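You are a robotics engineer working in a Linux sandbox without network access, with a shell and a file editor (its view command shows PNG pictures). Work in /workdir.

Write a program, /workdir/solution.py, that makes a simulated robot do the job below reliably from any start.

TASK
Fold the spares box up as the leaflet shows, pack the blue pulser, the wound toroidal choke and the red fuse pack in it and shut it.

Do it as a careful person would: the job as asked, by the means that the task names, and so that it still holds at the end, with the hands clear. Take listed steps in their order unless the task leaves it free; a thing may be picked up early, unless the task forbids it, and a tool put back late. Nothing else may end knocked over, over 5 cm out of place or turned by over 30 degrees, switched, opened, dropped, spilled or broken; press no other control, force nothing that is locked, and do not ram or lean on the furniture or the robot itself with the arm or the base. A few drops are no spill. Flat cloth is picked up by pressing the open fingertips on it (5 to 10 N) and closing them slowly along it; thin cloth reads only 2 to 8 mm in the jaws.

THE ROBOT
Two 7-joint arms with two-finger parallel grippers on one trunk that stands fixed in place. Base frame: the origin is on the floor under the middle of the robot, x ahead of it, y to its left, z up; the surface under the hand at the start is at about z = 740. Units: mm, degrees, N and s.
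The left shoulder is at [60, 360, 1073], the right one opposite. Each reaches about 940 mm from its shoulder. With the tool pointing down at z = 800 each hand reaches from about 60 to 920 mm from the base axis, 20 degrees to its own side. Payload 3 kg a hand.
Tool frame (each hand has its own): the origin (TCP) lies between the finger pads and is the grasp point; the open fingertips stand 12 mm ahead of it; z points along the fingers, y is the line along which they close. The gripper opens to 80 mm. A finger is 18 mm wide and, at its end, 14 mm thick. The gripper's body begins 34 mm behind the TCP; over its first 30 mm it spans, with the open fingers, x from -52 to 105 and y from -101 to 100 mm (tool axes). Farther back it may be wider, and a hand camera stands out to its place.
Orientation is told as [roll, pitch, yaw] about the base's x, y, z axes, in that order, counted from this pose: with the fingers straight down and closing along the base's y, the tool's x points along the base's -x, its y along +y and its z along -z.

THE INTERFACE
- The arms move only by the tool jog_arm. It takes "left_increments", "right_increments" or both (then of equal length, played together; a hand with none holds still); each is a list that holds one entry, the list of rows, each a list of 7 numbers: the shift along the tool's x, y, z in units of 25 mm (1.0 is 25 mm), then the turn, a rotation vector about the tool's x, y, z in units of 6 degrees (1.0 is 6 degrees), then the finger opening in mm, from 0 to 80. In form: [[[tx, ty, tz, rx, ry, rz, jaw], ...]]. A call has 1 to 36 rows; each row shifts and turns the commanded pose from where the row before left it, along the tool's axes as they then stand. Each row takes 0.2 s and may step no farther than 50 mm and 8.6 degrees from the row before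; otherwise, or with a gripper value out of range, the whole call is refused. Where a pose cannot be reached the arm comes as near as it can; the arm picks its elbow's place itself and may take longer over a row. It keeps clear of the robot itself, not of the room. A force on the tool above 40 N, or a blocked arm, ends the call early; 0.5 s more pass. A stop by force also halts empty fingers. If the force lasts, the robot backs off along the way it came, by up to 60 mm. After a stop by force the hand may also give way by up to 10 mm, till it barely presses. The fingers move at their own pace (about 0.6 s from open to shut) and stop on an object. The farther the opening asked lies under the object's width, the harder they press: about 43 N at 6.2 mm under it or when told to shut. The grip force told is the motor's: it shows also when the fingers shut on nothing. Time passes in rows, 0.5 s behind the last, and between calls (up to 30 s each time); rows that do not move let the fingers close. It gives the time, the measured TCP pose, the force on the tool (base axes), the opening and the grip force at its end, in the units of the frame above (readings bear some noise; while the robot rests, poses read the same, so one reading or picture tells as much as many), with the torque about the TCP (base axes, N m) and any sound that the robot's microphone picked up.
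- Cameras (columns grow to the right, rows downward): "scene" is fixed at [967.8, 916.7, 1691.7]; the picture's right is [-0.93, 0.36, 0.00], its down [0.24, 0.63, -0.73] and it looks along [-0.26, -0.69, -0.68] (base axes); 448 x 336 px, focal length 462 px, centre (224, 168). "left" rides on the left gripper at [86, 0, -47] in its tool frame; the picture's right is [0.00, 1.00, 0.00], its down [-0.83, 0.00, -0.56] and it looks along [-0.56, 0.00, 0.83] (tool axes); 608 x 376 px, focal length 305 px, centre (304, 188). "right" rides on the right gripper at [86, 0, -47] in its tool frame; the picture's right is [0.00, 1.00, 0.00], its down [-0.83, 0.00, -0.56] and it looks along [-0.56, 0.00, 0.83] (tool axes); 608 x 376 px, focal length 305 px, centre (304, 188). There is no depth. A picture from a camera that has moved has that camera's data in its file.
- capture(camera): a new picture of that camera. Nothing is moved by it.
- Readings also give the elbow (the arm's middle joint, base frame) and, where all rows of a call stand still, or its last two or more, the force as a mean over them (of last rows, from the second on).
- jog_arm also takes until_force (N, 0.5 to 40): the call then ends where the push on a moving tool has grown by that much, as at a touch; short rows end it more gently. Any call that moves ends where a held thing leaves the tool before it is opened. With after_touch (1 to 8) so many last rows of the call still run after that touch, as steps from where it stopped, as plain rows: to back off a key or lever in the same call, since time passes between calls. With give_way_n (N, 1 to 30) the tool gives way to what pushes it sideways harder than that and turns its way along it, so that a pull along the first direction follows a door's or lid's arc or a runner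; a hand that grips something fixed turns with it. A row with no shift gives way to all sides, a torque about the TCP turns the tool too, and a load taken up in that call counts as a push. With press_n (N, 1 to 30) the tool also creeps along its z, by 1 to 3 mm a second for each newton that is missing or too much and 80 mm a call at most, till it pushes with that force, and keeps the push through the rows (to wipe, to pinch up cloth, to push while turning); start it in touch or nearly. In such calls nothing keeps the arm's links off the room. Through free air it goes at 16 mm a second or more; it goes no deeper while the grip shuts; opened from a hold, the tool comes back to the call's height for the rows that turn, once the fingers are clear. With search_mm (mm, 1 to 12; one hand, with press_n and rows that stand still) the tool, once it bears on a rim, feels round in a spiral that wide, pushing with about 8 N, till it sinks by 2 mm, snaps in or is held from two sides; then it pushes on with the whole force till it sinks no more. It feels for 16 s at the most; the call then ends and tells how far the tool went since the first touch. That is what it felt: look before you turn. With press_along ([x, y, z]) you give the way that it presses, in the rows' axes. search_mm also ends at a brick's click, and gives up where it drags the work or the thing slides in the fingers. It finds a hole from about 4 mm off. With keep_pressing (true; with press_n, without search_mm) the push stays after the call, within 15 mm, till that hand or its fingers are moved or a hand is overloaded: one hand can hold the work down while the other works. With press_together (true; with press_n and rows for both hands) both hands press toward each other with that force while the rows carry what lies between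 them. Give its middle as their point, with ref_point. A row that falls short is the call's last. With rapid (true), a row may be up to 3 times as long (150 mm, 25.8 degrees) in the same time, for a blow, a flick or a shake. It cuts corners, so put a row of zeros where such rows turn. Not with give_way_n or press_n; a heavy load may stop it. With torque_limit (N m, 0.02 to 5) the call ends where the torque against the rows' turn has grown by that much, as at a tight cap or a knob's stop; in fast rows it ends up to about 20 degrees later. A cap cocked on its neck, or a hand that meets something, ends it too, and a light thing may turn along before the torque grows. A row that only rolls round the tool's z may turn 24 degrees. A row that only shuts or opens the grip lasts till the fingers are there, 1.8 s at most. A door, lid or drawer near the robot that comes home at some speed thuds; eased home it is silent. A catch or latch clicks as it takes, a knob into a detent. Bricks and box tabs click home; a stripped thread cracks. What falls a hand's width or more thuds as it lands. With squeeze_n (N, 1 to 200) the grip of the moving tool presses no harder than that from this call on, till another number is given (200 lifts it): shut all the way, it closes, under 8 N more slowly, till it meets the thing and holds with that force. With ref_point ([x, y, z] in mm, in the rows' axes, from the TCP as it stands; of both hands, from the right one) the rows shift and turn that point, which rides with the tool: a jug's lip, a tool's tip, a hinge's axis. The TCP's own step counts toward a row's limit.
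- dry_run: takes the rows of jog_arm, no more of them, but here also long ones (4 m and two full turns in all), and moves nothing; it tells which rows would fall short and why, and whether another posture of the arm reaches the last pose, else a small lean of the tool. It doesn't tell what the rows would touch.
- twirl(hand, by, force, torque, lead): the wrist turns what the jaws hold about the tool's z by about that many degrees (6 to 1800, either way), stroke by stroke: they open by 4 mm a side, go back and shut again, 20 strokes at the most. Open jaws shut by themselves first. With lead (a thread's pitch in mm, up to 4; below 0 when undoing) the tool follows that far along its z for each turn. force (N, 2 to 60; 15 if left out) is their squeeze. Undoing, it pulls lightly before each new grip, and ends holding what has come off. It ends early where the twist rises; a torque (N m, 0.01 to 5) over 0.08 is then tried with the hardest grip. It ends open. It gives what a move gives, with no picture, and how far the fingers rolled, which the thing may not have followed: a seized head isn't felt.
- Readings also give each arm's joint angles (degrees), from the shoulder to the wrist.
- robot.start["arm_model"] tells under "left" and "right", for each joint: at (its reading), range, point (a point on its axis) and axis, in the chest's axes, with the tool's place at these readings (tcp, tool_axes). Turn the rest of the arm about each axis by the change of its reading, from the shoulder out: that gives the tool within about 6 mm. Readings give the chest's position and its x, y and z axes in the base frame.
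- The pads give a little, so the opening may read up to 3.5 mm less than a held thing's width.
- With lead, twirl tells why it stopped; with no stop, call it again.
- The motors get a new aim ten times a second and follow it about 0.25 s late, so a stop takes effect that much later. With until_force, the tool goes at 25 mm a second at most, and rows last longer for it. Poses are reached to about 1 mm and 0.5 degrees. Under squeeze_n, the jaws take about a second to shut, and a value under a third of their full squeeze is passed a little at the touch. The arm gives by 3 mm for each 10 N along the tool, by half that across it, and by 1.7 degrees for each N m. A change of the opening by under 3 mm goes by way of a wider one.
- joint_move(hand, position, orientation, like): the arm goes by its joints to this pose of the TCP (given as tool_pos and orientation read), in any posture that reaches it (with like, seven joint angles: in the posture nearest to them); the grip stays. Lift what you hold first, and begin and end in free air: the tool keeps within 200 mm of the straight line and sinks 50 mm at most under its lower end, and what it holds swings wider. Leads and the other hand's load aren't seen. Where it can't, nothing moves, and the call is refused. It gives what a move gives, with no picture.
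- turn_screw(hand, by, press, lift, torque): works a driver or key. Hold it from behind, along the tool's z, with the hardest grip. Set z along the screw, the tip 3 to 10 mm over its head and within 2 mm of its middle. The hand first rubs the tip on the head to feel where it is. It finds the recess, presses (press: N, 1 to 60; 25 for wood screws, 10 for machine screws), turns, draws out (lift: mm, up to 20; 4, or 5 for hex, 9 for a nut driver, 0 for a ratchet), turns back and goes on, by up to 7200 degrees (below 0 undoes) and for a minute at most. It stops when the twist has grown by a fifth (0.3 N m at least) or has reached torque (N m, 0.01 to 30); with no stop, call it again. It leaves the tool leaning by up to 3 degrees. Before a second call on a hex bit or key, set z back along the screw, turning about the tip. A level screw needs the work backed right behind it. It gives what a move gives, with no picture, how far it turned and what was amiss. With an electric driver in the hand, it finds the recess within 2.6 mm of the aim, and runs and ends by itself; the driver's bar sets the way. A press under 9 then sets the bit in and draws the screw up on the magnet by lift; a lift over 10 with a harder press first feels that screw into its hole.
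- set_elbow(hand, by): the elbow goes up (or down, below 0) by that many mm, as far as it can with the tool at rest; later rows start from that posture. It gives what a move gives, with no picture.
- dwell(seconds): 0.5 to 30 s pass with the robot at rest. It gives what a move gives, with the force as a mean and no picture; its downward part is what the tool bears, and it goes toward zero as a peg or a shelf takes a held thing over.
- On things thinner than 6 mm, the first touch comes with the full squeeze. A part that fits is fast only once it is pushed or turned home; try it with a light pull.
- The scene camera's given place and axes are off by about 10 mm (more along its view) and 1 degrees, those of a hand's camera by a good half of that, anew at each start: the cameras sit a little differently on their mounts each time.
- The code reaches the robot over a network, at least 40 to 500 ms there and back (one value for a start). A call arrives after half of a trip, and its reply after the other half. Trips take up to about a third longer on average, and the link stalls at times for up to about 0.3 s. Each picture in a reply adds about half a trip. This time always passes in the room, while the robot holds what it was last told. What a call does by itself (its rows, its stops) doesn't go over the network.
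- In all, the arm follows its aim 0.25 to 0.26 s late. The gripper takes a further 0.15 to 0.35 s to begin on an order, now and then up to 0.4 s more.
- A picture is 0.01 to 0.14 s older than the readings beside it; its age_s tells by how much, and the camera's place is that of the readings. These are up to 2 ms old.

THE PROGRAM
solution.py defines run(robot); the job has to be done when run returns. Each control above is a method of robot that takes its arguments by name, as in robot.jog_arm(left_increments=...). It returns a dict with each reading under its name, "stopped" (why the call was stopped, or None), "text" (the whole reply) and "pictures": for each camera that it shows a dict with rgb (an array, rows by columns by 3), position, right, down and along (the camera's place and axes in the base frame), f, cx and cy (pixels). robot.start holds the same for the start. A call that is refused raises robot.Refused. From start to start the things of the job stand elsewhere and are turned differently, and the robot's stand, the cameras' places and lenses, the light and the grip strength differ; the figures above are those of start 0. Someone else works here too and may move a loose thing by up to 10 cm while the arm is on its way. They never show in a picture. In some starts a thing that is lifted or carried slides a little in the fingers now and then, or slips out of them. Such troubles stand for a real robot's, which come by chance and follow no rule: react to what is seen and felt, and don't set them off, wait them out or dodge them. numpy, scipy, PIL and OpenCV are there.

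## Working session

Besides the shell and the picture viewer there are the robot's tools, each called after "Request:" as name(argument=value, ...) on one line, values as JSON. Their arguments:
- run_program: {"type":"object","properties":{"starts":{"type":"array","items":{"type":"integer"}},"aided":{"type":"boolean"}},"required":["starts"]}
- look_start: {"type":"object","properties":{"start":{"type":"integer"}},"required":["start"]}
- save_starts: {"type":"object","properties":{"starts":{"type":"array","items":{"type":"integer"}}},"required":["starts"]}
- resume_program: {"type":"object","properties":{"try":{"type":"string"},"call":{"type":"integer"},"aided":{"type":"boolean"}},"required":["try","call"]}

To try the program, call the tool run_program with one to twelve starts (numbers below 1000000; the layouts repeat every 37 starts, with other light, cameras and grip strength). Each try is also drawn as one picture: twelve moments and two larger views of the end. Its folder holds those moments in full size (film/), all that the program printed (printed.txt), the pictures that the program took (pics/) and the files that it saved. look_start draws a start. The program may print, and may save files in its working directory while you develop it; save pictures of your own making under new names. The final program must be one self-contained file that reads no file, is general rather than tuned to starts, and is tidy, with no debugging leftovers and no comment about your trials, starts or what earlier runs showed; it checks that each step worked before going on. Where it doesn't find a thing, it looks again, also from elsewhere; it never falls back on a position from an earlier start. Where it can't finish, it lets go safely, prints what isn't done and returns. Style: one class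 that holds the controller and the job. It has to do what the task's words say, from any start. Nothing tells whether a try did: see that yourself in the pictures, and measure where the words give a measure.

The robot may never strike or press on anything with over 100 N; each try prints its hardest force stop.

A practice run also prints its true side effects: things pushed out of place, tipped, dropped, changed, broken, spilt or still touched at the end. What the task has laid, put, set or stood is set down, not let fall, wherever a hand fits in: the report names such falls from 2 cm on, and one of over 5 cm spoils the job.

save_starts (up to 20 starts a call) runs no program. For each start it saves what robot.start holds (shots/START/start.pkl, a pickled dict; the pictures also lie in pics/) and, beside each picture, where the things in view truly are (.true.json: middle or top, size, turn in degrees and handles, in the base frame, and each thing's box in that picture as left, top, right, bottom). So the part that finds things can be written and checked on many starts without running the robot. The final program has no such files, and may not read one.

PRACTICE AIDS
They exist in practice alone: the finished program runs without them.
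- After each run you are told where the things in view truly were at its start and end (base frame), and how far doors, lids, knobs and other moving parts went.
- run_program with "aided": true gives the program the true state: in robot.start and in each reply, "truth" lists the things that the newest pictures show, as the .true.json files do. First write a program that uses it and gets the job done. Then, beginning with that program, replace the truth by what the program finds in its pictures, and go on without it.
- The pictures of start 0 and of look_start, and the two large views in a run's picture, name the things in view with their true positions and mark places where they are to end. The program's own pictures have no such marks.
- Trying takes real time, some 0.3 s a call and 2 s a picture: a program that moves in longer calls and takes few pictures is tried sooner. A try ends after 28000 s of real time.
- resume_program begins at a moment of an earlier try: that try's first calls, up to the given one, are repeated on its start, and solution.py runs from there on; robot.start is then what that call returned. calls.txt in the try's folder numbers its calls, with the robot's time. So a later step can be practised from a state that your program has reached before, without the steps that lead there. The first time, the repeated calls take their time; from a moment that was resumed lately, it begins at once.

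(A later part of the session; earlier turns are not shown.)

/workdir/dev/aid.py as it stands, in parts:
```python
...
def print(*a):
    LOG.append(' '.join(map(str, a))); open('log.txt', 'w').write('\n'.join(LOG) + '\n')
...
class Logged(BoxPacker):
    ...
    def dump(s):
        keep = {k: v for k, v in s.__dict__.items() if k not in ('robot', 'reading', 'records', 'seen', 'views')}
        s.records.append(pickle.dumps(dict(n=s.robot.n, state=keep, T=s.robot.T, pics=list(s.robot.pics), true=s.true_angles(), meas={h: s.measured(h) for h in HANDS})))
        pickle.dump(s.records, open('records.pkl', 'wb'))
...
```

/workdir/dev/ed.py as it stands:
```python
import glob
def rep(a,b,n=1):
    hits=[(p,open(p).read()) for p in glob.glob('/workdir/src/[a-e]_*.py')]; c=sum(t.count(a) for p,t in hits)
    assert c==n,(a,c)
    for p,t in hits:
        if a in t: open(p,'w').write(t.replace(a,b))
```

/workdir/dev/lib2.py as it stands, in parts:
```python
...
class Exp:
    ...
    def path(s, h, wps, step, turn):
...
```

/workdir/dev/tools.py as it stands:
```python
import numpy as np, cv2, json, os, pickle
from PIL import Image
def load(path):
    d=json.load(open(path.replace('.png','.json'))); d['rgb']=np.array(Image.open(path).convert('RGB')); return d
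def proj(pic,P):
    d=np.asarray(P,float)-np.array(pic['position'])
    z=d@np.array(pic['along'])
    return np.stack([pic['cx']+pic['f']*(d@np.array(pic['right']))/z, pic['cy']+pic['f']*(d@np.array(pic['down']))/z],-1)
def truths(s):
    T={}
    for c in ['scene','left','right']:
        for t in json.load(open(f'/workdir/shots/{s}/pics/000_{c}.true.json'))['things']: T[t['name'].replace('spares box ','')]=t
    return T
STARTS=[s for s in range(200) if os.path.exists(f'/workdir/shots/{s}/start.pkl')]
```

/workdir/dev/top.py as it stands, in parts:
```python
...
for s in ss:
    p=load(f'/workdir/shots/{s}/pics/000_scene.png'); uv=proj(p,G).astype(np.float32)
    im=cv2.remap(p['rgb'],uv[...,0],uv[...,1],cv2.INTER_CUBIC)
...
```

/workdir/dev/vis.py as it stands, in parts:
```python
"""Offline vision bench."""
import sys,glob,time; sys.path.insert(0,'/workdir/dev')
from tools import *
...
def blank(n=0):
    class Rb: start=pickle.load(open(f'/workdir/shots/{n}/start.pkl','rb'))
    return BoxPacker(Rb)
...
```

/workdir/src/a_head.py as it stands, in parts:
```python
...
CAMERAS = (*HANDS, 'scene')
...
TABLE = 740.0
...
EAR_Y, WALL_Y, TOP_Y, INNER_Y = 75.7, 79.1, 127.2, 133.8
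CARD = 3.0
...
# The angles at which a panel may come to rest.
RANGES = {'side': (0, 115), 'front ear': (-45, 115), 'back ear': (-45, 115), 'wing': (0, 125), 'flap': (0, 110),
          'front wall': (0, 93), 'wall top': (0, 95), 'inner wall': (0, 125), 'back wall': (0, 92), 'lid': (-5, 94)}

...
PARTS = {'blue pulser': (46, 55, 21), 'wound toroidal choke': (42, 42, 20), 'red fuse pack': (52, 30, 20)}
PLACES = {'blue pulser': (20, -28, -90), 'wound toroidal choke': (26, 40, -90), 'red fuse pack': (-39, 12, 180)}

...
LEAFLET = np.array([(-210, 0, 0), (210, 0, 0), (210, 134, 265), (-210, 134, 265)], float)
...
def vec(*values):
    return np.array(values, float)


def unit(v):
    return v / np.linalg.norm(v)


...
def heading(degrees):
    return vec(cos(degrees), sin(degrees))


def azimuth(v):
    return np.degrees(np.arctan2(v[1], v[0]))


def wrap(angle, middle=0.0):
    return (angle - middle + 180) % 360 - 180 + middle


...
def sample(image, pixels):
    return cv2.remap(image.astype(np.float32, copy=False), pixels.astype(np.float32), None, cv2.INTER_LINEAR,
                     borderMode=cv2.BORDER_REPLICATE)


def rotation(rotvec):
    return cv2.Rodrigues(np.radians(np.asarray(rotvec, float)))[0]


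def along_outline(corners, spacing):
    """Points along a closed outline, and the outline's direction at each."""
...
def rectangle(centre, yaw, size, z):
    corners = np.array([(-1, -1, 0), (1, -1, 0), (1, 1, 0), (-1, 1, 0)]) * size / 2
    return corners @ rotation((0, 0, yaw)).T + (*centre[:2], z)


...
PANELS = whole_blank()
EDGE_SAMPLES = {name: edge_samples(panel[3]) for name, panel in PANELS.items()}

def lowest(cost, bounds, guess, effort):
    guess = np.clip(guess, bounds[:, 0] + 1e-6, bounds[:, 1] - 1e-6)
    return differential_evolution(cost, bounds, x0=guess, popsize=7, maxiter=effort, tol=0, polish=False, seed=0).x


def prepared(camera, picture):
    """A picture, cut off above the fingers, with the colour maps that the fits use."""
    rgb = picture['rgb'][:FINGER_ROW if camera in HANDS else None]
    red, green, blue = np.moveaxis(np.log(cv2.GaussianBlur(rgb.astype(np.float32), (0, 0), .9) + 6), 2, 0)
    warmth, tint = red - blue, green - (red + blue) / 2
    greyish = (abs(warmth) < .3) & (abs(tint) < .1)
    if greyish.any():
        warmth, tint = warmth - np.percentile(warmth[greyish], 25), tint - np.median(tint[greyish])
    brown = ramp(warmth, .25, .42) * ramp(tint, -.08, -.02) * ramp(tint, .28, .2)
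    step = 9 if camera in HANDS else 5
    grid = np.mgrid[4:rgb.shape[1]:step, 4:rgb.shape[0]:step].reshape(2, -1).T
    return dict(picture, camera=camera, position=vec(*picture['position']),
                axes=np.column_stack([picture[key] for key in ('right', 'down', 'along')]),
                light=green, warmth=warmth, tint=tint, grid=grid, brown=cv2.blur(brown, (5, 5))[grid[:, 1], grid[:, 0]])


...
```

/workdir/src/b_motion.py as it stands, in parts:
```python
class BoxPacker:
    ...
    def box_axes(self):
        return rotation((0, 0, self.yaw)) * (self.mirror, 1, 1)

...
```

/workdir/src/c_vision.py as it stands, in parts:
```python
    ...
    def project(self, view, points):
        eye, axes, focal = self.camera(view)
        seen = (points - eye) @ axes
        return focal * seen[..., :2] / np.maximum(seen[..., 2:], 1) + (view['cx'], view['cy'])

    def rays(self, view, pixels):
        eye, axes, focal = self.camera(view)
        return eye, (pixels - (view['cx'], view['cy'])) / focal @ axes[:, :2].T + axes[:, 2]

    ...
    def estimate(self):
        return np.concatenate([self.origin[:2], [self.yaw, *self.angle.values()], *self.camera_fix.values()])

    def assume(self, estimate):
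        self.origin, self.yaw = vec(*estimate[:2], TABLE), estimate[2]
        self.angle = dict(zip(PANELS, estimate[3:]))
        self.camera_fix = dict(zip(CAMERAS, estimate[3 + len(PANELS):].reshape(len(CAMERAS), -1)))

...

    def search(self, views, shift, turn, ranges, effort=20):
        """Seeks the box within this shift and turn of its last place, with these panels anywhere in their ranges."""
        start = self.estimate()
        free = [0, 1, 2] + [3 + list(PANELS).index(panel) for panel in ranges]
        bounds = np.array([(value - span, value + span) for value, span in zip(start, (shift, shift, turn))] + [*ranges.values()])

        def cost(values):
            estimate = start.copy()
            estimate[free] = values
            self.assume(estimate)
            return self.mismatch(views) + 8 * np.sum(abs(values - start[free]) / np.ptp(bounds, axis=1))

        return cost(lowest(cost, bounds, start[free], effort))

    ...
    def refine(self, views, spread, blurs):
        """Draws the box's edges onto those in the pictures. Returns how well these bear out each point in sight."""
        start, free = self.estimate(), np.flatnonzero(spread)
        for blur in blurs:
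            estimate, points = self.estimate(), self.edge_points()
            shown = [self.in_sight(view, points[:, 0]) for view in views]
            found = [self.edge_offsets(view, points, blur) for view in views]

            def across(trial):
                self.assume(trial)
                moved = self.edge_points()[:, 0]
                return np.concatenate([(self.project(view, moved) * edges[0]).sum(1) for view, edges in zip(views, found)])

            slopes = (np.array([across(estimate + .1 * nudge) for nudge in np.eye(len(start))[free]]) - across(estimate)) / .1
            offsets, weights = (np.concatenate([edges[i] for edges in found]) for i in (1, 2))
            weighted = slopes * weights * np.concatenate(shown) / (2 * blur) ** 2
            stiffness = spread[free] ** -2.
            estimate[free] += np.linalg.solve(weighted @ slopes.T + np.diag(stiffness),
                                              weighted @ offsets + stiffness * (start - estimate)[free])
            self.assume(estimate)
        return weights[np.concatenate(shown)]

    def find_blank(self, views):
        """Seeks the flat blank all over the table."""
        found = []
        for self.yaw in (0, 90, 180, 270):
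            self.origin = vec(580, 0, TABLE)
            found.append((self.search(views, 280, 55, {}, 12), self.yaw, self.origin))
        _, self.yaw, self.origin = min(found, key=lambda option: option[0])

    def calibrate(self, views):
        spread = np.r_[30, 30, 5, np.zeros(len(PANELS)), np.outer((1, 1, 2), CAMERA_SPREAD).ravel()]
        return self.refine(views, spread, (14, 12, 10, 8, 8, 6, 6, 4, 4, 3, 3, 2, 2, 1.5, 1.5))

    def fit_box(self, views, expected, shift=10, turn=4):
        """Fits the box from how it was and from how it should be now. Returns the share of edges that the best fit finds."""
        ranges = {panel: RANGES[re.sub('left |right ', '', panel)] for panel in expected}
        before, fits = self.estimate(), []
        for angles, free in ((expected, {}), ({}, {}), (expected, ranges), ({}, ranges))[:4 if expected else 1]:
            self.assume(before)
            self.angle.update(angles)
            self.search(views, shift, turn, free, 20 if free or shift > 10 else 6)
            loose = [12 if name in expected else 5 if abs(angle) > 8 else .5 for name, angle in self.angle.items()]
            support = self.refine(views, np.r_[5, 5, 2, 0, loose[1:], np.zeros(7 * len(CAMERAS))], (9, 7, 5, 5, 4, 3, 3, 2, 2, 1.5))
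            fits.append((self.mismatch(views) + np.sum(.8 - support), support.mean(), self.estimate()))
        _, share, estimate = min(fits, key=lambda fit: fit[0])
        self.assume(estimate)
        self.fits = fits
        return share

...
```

View /workdir/pics/a.png

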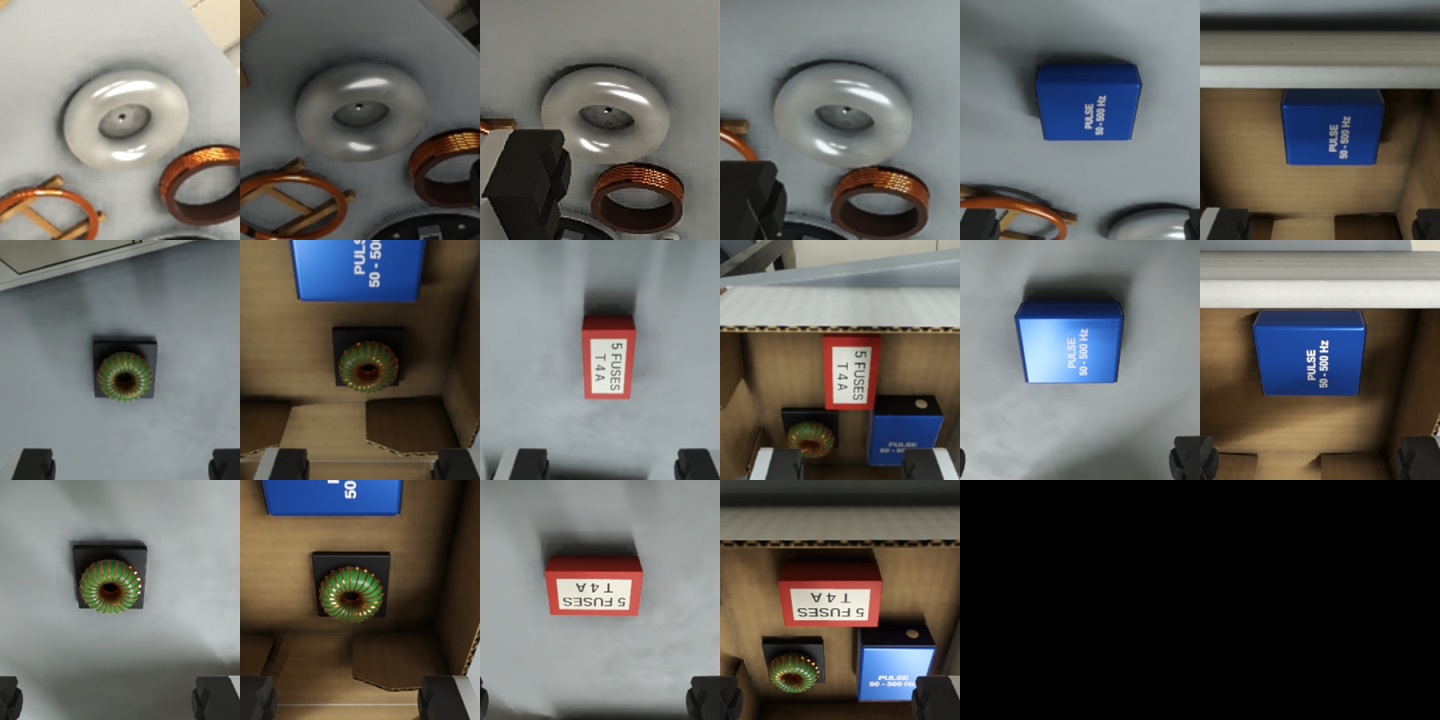

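```bash
cd /workdir && python3 - <<'E'
import sys; sys.path.insert(0,'/workdir/dev')
from vis import *
tiles=[]
for s in (0,6,11,12,17,18,24,30,13,19,22,27):
    im=load(f'/workdir/shots/{s}/pics/000_scene.png')['rgb'].copy(); cv2.putText(im,str(s),(5,25),0,.9,(255,0,0),2)
    tiles.append(cv2.resize(im,None,fx=.8,fy=.8,interpolation=cv2.INTER_AREA))
Image.fromarray(np.vstack([np.hstack(tiles[i:i+4]) for i in range(0,len(tiles),4)])).save('pics/a.png')
E
```

```text
(no output)
```

View /workdir/pics/a.png

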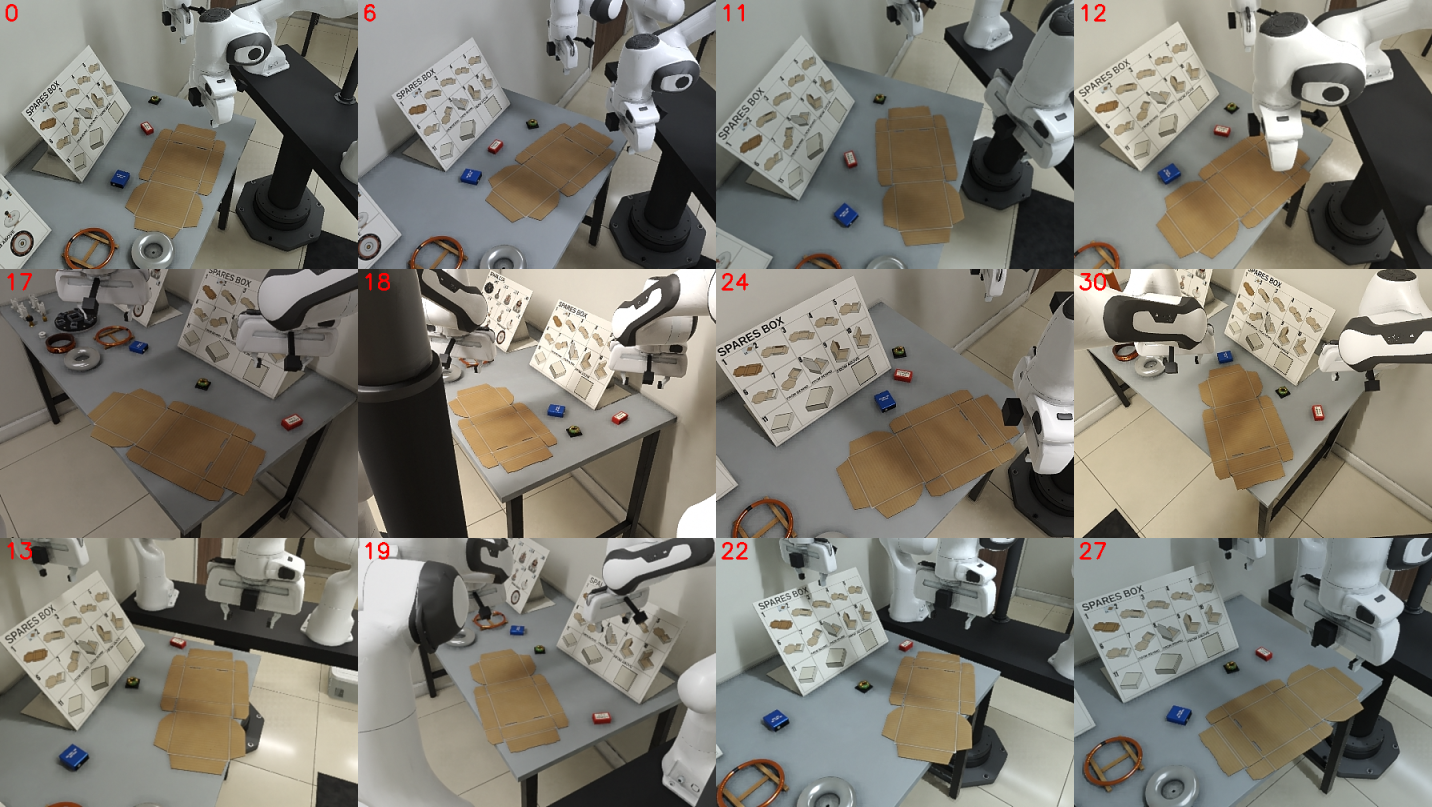

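```bash
cd /workdir && python3 - <<'E'
import sys; sys.path.insert(0,'dev')
from ed import rep
rep('''        ranges = {panel: RANGES[re.sub('left |right ', '', panel)] for panel in expected}
        before, fits = self.estimate(), []
        for angles, free in ((expected, {}), ({}, {}), (expected, ranges), ({}, ranges))[:4 if expected else 1]:
''','''        before, fits = self.estimate(), []
        for angles, free in (({}, ()), (expected, ()), (expected, expected))[:3 if expected else 1]:
''')
rep('''def search(self, views, shift, turn, ranges, effort=20):''','''def search(self, views, shift, turn, panels, effort):''')
rep('''.index(panel) for panel in ranges]''','''.index(panel) for panel in panels]''')
rep('''        bounds = np.array([(value - span, value + span) for value, span in zip(start, (shift, shift, turn))] + [*ranges.values()])
''','''        bounds = np.r_[start[:3, None] + np.outer((shift, shift, turn), (-1, 1)), ANGLE_LIMITS][free]
''')
rep('''self.search(views, 280, 55, {}, 12)''','''self.search(views, 280, 55, (), 12)''')
rep('''EDGE_SAMPLES = {name''','''ANGLE_LIMITS = np.array([RANGES[re.sub('left |right ', '', name)] for name in PANELS], float)
EDGE_SAMPLES = {name''')
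rep("""RANGES = {'side': (0, 115), 'front ear': (-45, 115), 'back ear': (-45, 115), 'wing': (0, 125), 'flap': (0, 110),
          'front wall': (0, 93), 'wall top': (0, 95), 'inner wall': (0, 125), 'back wall': (0, 92), 'lid': (-5, 94)}""",
"""RANGES = {'floor': (0, 0), 'side': (0, 115), 'front ear': (-45, 115), 'back ear': (-45, 115),
          'front wall': (0, 93), 'wall top': (0, 95), 'inner wall': (0, 125),
          'back wall': (0, 92), 'lid': (-5, 94), 'wing': (0, 125), 'flap': (0, 110)}""")
rep('''weighted @ offsets + stiffness * (start - estimate)[free])
''','''weighted @ offsets + stiffness * (start - estimate)[free])
            estimate[3:3 + len(PANELS)] = np.clip(estimate[3:3 + len(PANELS)], *ANGLE_LIMITS.T)
''')
rep('''                light=green, warmth=warmth, tint=tint, grid=grid, brown=cv2.blur(brown, (5, 5))[grid[:, 1], grid[:, 0]])
''','''                light=green, warmth=warmth, grid=grid, brown=cv2.blur(brown, (5, 5))[grid[:, 1], grid[:, 0]],
                colours=dict(zip(PARTS, (warmth < -.4, tint > .33, (tint < -.3) & (warmth > .5)))))


def silhouette(part, size):
    """Points whose hull is a part's shape, from the middle of its underside."""
    if part != 'wound toroidal choke' or size != PARTS[part]:
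        return np.concatenate([rectangle((0, 0), 0, size, z) for z in (0, size[2])])
    ring = [(*radius * heading(az), z) for radius, z in ((19.5, 12), (17.5, 17), (13, 20)) for az in range(0, 360, 30)]
    return np.concatenate([rectangle((0, 0), 0, size, 0), rectangle((0, 0), 0, size, 4), ring])
''')
open('src/c_vision.py','a').write('''
    # ------------------------------------------------------------------ seeing the other things

    def find_leaflet(self, views):
        """Seeks the rim of the leaflet's light face all around the box, first coarsely and then finely."""
        rim, directions = along_outline(LEAFLET, 40)
        inward = np.cross(unit(np.cross(directions[0], -directions[-1])), directions)
        blank_faces = [cv2.morphologyEx(view['light'], cv2.MORPH_CLOSE, np.ones((5, 5))) for view in views]

        def best_place(yaw, places, gap):
            axes, score = rotation((0, 0, yaw)), np.zeros(len(places))
            for view, light in zip(views, blank_faces):
                inner, outer = (self.project(view, (places[:, None] + rim + inward * step) @ axes.T + self.origin) for step in (gap, -gap))
                framed = ((outer > 0) & (outer < light.shape[::-1])).all(2)
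                rise = sample(light, inner) - sample(light, outer)
                score += (framed * np.clip(np.where(rim[:, 2] > 60, abs(rise) / 2, rise) - .04, -.1, .15)).sum(1)
            return score.max(), yaw, places[score.argmax()]

        yaw, place = 0, vec(0, 290, 0)
        for turns, (width, depth), gap in ((range(0, 360, 4), (300, 130), 14), (range(-5, 6), (27, 27), 5)):
            places = place + np.mgrid[-width:width:gap, -depth:depth:gap, :1].reshape(3, -1).T
            score, yaw, place = max((best_place(yaw + turn, places, gap) for turn in turns), key=lambda found: found[0])
        self.leaflet = (LEAFLET + place) @ rotation((0, 0, yaw)).T + self.origin
        return score

    def blobs(self, view, part):
        """For each patch of the part's colour and about its size: where it would lie, and its hull with the black next to it."""
        colour = view['colours'][part].astype(np.uint8)
        reach = 3 if view['camera'] == 'scene' else 9
        count, labels = cv2.connectedComponents(cv2.dilate(colour, np.ones((reach, reach))))
        for label in range(1, count):
            hull = cv2.convexHull(cv2.findNonZero(colour * (labels == label)))
            eye, ray = self.rays(view, (hull.min(0) + hull.max(0))[0] / 2)
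            depth = (TABLE + 12 - eye[2]) / min(ray[2], -1e-3)
            spot, scale = eye + depth * ray, view['f'] / depth
            if np.linalg.norm(spot - self.origin) < 600 and 400 < cv2.contourArea(hull) / scale ** 2 < 6000:
                patch = cv2.fillConvexPoly(np.zeros_like(colour), hull, 1)
                distance = cv2.distanceTransform(1 - patch, cv2.DIST_L2, 3) / scale
                around = np.percentile(view['light'][(distance > 8) & (distance < 30)], 70)
                black = (view['light'] < around - .7) & (view['warmth'] < .25) & (distance < BLACK_RIM[part])
                joined = cv2.connectedComponents((black | (distance < max(2, 1.5 / scale))).astype(np.uint8))[1]
                whole = patch | (black & (joined == joined[patch > 0][0]))
                yield spot, cv2.convexHull(cv2.findNonZero(whole)).astype(np.float32)

    def fit_part(self, view, part, spot, hull, size):
        """The place and turn at which the part's shape covers the hull best, as (share in common, centre, yaw, size)."""
        shape, (height, width) = silhouette(part, size), view['light'].shape
        floor = TABLE + CARD * (abs(self.box_axes.T @ (spot - self.origin)) < WALL_Y).all()

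        def cost(values):
            points = shape @ rotation((0, 0, values[2])).T + (*values[:2], floor)
            model = cv2.convexHull(np.clip(self.project(view, points), 0, (width, height)).astype(np.float32))
            common = cv2.intersectConvexConvex(model, hull)[0]
            return -common / max(cv2.contourArea(model) + cv2.contourArea(hull) - common, common, 1)

        guess = vec(*spot[:2], 0)
        best = lowest(cost, guess[:, None] + np.outer((20, 20, 110), (-1, 1)), guess, 30)
        cut_off = hull.min() < 1 or (hull >= (width - 1, height - 1)).any()
        return -cost(best) - .25 * cut_off, vec(*best[:2], floor), best[2], size
''')
rep('''PLACES = {''','''BLACK_RIM = {'blue pulser': 18, 'wound toroidal choke': 22, 'red fuse pack': 0}  # how far black reaches beyond the colour
PLACES = {''')
E
cat > dev/v3.py <<'E'
import sys; sys.path.insert(0,'/workdir/dev')
from vis import *
for n in map(int,sys.argv[1:]):
    s=blank(n); V=[prepared(c,load(f'/workdir/shots/{n}/pics/000_{c}.png')) for c in CAMERAS]; T=truths(n)
    if os.path.exists(f'/tmp/c0_{n}.pkl'): s.assume(pickle.load(open(f'/tmp/c0_{n}.pkl','rb')))
    else: s.find_blank(V); s.calibrate(V); pickle.dump(s.estimate(),open(f'/tmp/c0_{n}.pkl','wb'))
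    b=T['spares box']; t=time.time(); sc=s.find_leaflet(V); e=''
    pickle.dump(s.leaflet,open(f'/tmp/leaf_{n}.pkl','wb'))
    if 'leaflet' in T:
        L=(LEAFLET-(0,96.5,0))@rotation((0,0,T['leaflet']['yaw'])).T+(*T['leaflet']['centre'][:2],TABLE); e=((s.leaflet-L).mean(0)@rotation((0,0,T['leaflet']['yaw'])))[:2].round().astype(int)
    out=f"{n} box{np.linalg.norm((s.origin-b['centre'])[:2]):.0f},{wrap(s.yaw-b['yaw']):.0f} L{sc:.1f} {azimuth(s.leaflet[1]-s.leaflet[0]):.0f} {e}"
    for p in PARTS:
        out+=' |'
        for v in V:
            for spot,h in s.blobs(v,p):
                q,c,y,_=s.fit_part(v,p,spot,h,PARTS[p]); out+=f" {v['camera'][0]}{q*100:.0f}:{np.linalg.norm((c-T[p]['centre'])[:2]):.0f}"
    print(out,flush=True)
E
export OMP_NUM_THREADS=1; (python3 dev/v3.py $(seq 0 18) > /tmp/o1 2>&1 &  python3 dev/v3.py $(seq 19 38) 44 > /tmp/o2 2>&1; wait); cat /tmp/o1 /tmp/o2
```

```text
0 box2,-0 L6.8 -129  | l96:3 r93:4 s93:3 | | l94:4 r87:4 s52:5
1 box1,-0 L4.0 180 [-5  2] | l97:0 r90:3 s91:1 | | r89:0 s50:2
2 box2,-1 L6.9 -131 [-1  2] | l95:4 r54:7 s93:3 | | l67:2 r70:1 s59:6
3 box3,-0 L5.8 -136 [5 2] | l35:9 r90:2 s92:2 | l69:3 | s71:2
4 box2,-0 L3.9 176 [-4  4] | l91:1 r83:5 s93:3 | l84:3 r83:4 | r64:0 s61:2
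5 box4,-0 L5.2 -179 [ 0 -1] | l96:2 r69:3 s93:2 | l87:2 r84:3 | s30:6
6 box1,-0 L4.0 -132  | s93:1 | r90:1 | r53:1 s55:1
Traceback (most recent call last):
  File "/workdir/dev/v3.py", line 4, in <module>
    s=blank(n); V=[prepared(c,load(f'/workdir/shots/{n}/pics/000_{c}.png')) for c in CAMERAS]; T=truths(n)
  File "/workdir/dev/vis.py", line 17, in blank
    class Rb: start=pickle.load(open(f'/workdir/shots/{n}/start.pkl','rb'))
  File "/workdir/dev/vis.py", line 17, in Rb
    class Rb: start=pickle.load(open(f'/workdir/shots/{n}/start.pkl','rb'))
                                ~~~~^^^^^^^^^^^^^^^^^^^^^^^^^^^^^^^^^^^^^^
FileNotFoundError: [Errno 2] No such file or directory: '/workdir/shots/7/start.pkl'
19 box5,-0 L4.6 -173 [3 5] | l68:6 s87:4 | l86:7 | s57:4
20 box3,-1 L5.6 174 [5 6] | l94:6 r66:7 s87:5 | | r95:4 s69:5
21 box3,0 L4.2 -170 [0 2] | l91:3 r89:4 s93:1 | l86:3 r90:3 | l68:2 r61:10 s64:1
22 box2,0 L4.5 179 [1 8] | r85:3 s91:3 | r90:5 | s54:2
23 box4,-0 L3.7 177 [-3 -5] | r91:2 s90:5 | l80:4 | r94:4 s49:9
24 box2,0 L4.3 -136  | l94:2 s95:3 | | l76:3 r63:2 s81:2
25 box5,-0 L4.5 176 [2 7] | s86:5 | | s64:7
26 box8,0 L3.7 -172 [3 4] | l69:12 r55:5 s85:8 | r85:8 | s67:6
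27 box3,-1 L5.9 177 [4 1] | l93:4 r69:2 s92:4 | | r92:2 s53:2
28 box3,-1 L3.9 177 [1 0] | l69:2 r67:6 s89:3 | | s46:4
29 box2,0 L5.5 -138 [-4  3] | l69:3 r69:2 s94:2 | | r58:3 s48:3
30 box2,-0 L4.9 -140  | l66:3 s93:2 | | r92:2 s52:1
31 box3,0 L5.2 -173 [ 1 -1] | l96:3 r68:4 s91:2 | | r94:3 s61:3
32 box1,0 L6.3 -135 [-1  2] | l96:1 r94:2 s89:1 | | r73:2 s45:3
33 box2,0 L5.3 -178 [ 0 -1] | l95:7 s86:6 | | r93:1 s50:3
34 box6,-1 L6.5 -136 [-2  7] | l95:4 r96:4 s94:4 | | r96:5
35 box4,-0 L4.1 -175 [3 1] | r62:6 s89:4 | | l94:5 r93:3 s76:6
36 box6,0 L5.2 -133 [ 6 12] | s93:5 | r82:5 | l58:6 r96:4 s36:9
37 box2,-0 L4.2 -128  | l67:1 s92:2 | r82:3 | l94:1 r89:2 s59:5
38 box4,-1 L5.0 179 [6 2] | l96:7 r65:5 s94:7 | | l95:6 r90:5 s60:5
44 box6,1 L5.4 -178 [-8  2] | s86:8 | | r71:9 s64:9
```

```bash
cd /workdir && python3 - <<'E'
import sys; sys.path.insert(0,'dev')
from ed import rep
rep('''(warmth < -.4, tint > .33, (tint < -.3) & (warmth > .5))''','''(warmth < -.4, tint > .12 + abs(warmth - .1) / 4, (tint < -.2) & (warmth > .35))''')
E
sed -i 's/sc=s.find_leaflet(V); e=.*/sc=s.find_leaflet(V) if 7<n<19 else 0; e=""/; s/^    pickle.dump(s.leaflet/    if sc: pickle.dump(s.leaflet/; s/if .leaflet. in T:/if sc and "leaflet" in T:/; s/^    out=f.*/    out=f"{n}"+(f" box{np.linalg.norm((s.origin-b[chr(99)+chr(101)+chr(110)+chr(116)+chr(114)+chr(101)])[:2]):.0f} L{sc:.1f} {azimuth(s.leaflet[1]-s.leaflet[0]):.0f} {e}" if sc else "")/' dev/v3.py
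export OMP_NUM_THREADS=1; (python3 dev/v3.py $(seq 0 6) $(seq 8 18) > /tmp/o1 2>&1 &  python3 dev/v3.py $(seq 19 38) 44 > /tmp/o2 2>&1; wait); cat /tmp/o1 /tmp/o2
```

```text
0 | l96:3 r93:4 s93:3 | r90:4 | l96:4 r94:3 s71:3
1 | l97:0 r90:3 s91:1 | s58:2 | l58:1 r96:0 s71:2
2 | l95:4 r54:7 s93:3 | | l60:2 r67:1 s75:2
3 | l35:9 r90:2 s92:2 | l83:3 r77:0 | s92:2
4 | l91:1 r83:5 s93:3 | l90:3 r91:4 s87:2 | r62:1 s75:3
5 | l96:2 r69:3 s93:2 | l94:2 r92:3 s75:3 | s48:1
6 | s93:1 | r93:1 s65:1 | r51:11 s66:2
8 box3 L5.9 -135 [0 4] | l42:9 s91:2 | l86:2 r70:1 | l67:1 r96:1 s93:2
9 box4 L5.9 -135 [-2  8] | l66:4 s96:5 | l90:5 r83:4 | r67:4 s68:3
10 box4 L5.0 179 [11  0] | l64:8 s92:10 | s85:13 | l73:6 r96:5 s76:8
11 box3 L4.8 -132  | s88:5 | r87:6 | l96:4 s52:7
12 box3 L6.0 -129  | l69:4 r69:4 s93:3 | r93:5 | l97:5 r97:4 s67:4
13 box7 L4.7 180 [ 2 -1] | l94:7 r90:5 s89:5 | l68:7 r96:6 | s64:8
14 box5 L5.7 172 [ 3 -1] | l40:14 r62:3 s95:4 | l73:6 r92:7 | r94:5 s67:5
15 box7 L3.6 176 [ 4 16] | r61:14 s88:11 | l91:9 r93:9 s78:11 | r94:7 s71:9
16 box3 L3.9 -175 [-2  4] | r58:7 s93:2 | l85:1 r86:2 s78:3 | l72:3 r94:2 s70:1
17 box4 L5.2 -129  | l71:3 s84:8 | l71:3 r72:3 | r96:1 s79:2
18 box5 L4.2 -133  | l94:5 r92:9 s93:5 | l90:6 r88:6 | r94:3 s71:5
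19 | l68:6 s87:4 | l91:7 r62:5 s60:5 | s77:5
20 | l94:6 r66:7 s87:5 | r92:5 | r92:3 s94:5
21 | l91:3 r89:4 s93:1 | l91:3 r96:2 | l67:2 r61:10 s79:2
22 | r85:3 s91:3 | l91:2 r93:3 s62:4 | s70:1
23 | r91:2 s90:5 | l88:4 s83:3 | r97:5 s70:5
24 | l94:2 s95:3 | | l96:3 r68:3 s94:2
25 | s86:5 | l86:5 r85:4 s72:7 | s83:9
26 | l69:12 r55:5 s85:8 | r96:8 | s90:7
27 | l93:4 r69:2 s92:4 | r92:3 | r97:2 s71:5
28 | l69:2 r67:6 s89:3 | | s67:5
29 | l69:3 r69:2 s94:2 | l82:1 r82:2 | r61:2 s63:4
30 | l66:3 s93:2 | r86:2 s75:5 | r94:1 s70:2
31 | l96:3 r68:4 s91:2 | | r92:3 s86:4
32 | l96:1 r94:2 s89:1 | l92:2 | r71:3 s64:2
33 | l95:7 s86:6 | r78:1 | r96:1 s70:3
34 | l95:4 r96:4 s94:4 | r74:5 s85:6 | r96:5
35 | r62:6 s89:4 | l75:4 | l95:4 r97:3 s88:7
36 | s93:5 | l74:6 r88:5 | l67:6 r94:5 s75:8
37 | l67:1 s92:2 | r87:3 s82:3 | l96:0 r96:3 s88:3
38 | l96:7 r65:5 s94:7 | r91:5 s72:8 | l97:6 r95:5 s94:8
44 | s86:8 | l89:9 r88:7 s79:7 | r70:9 s85:8
```

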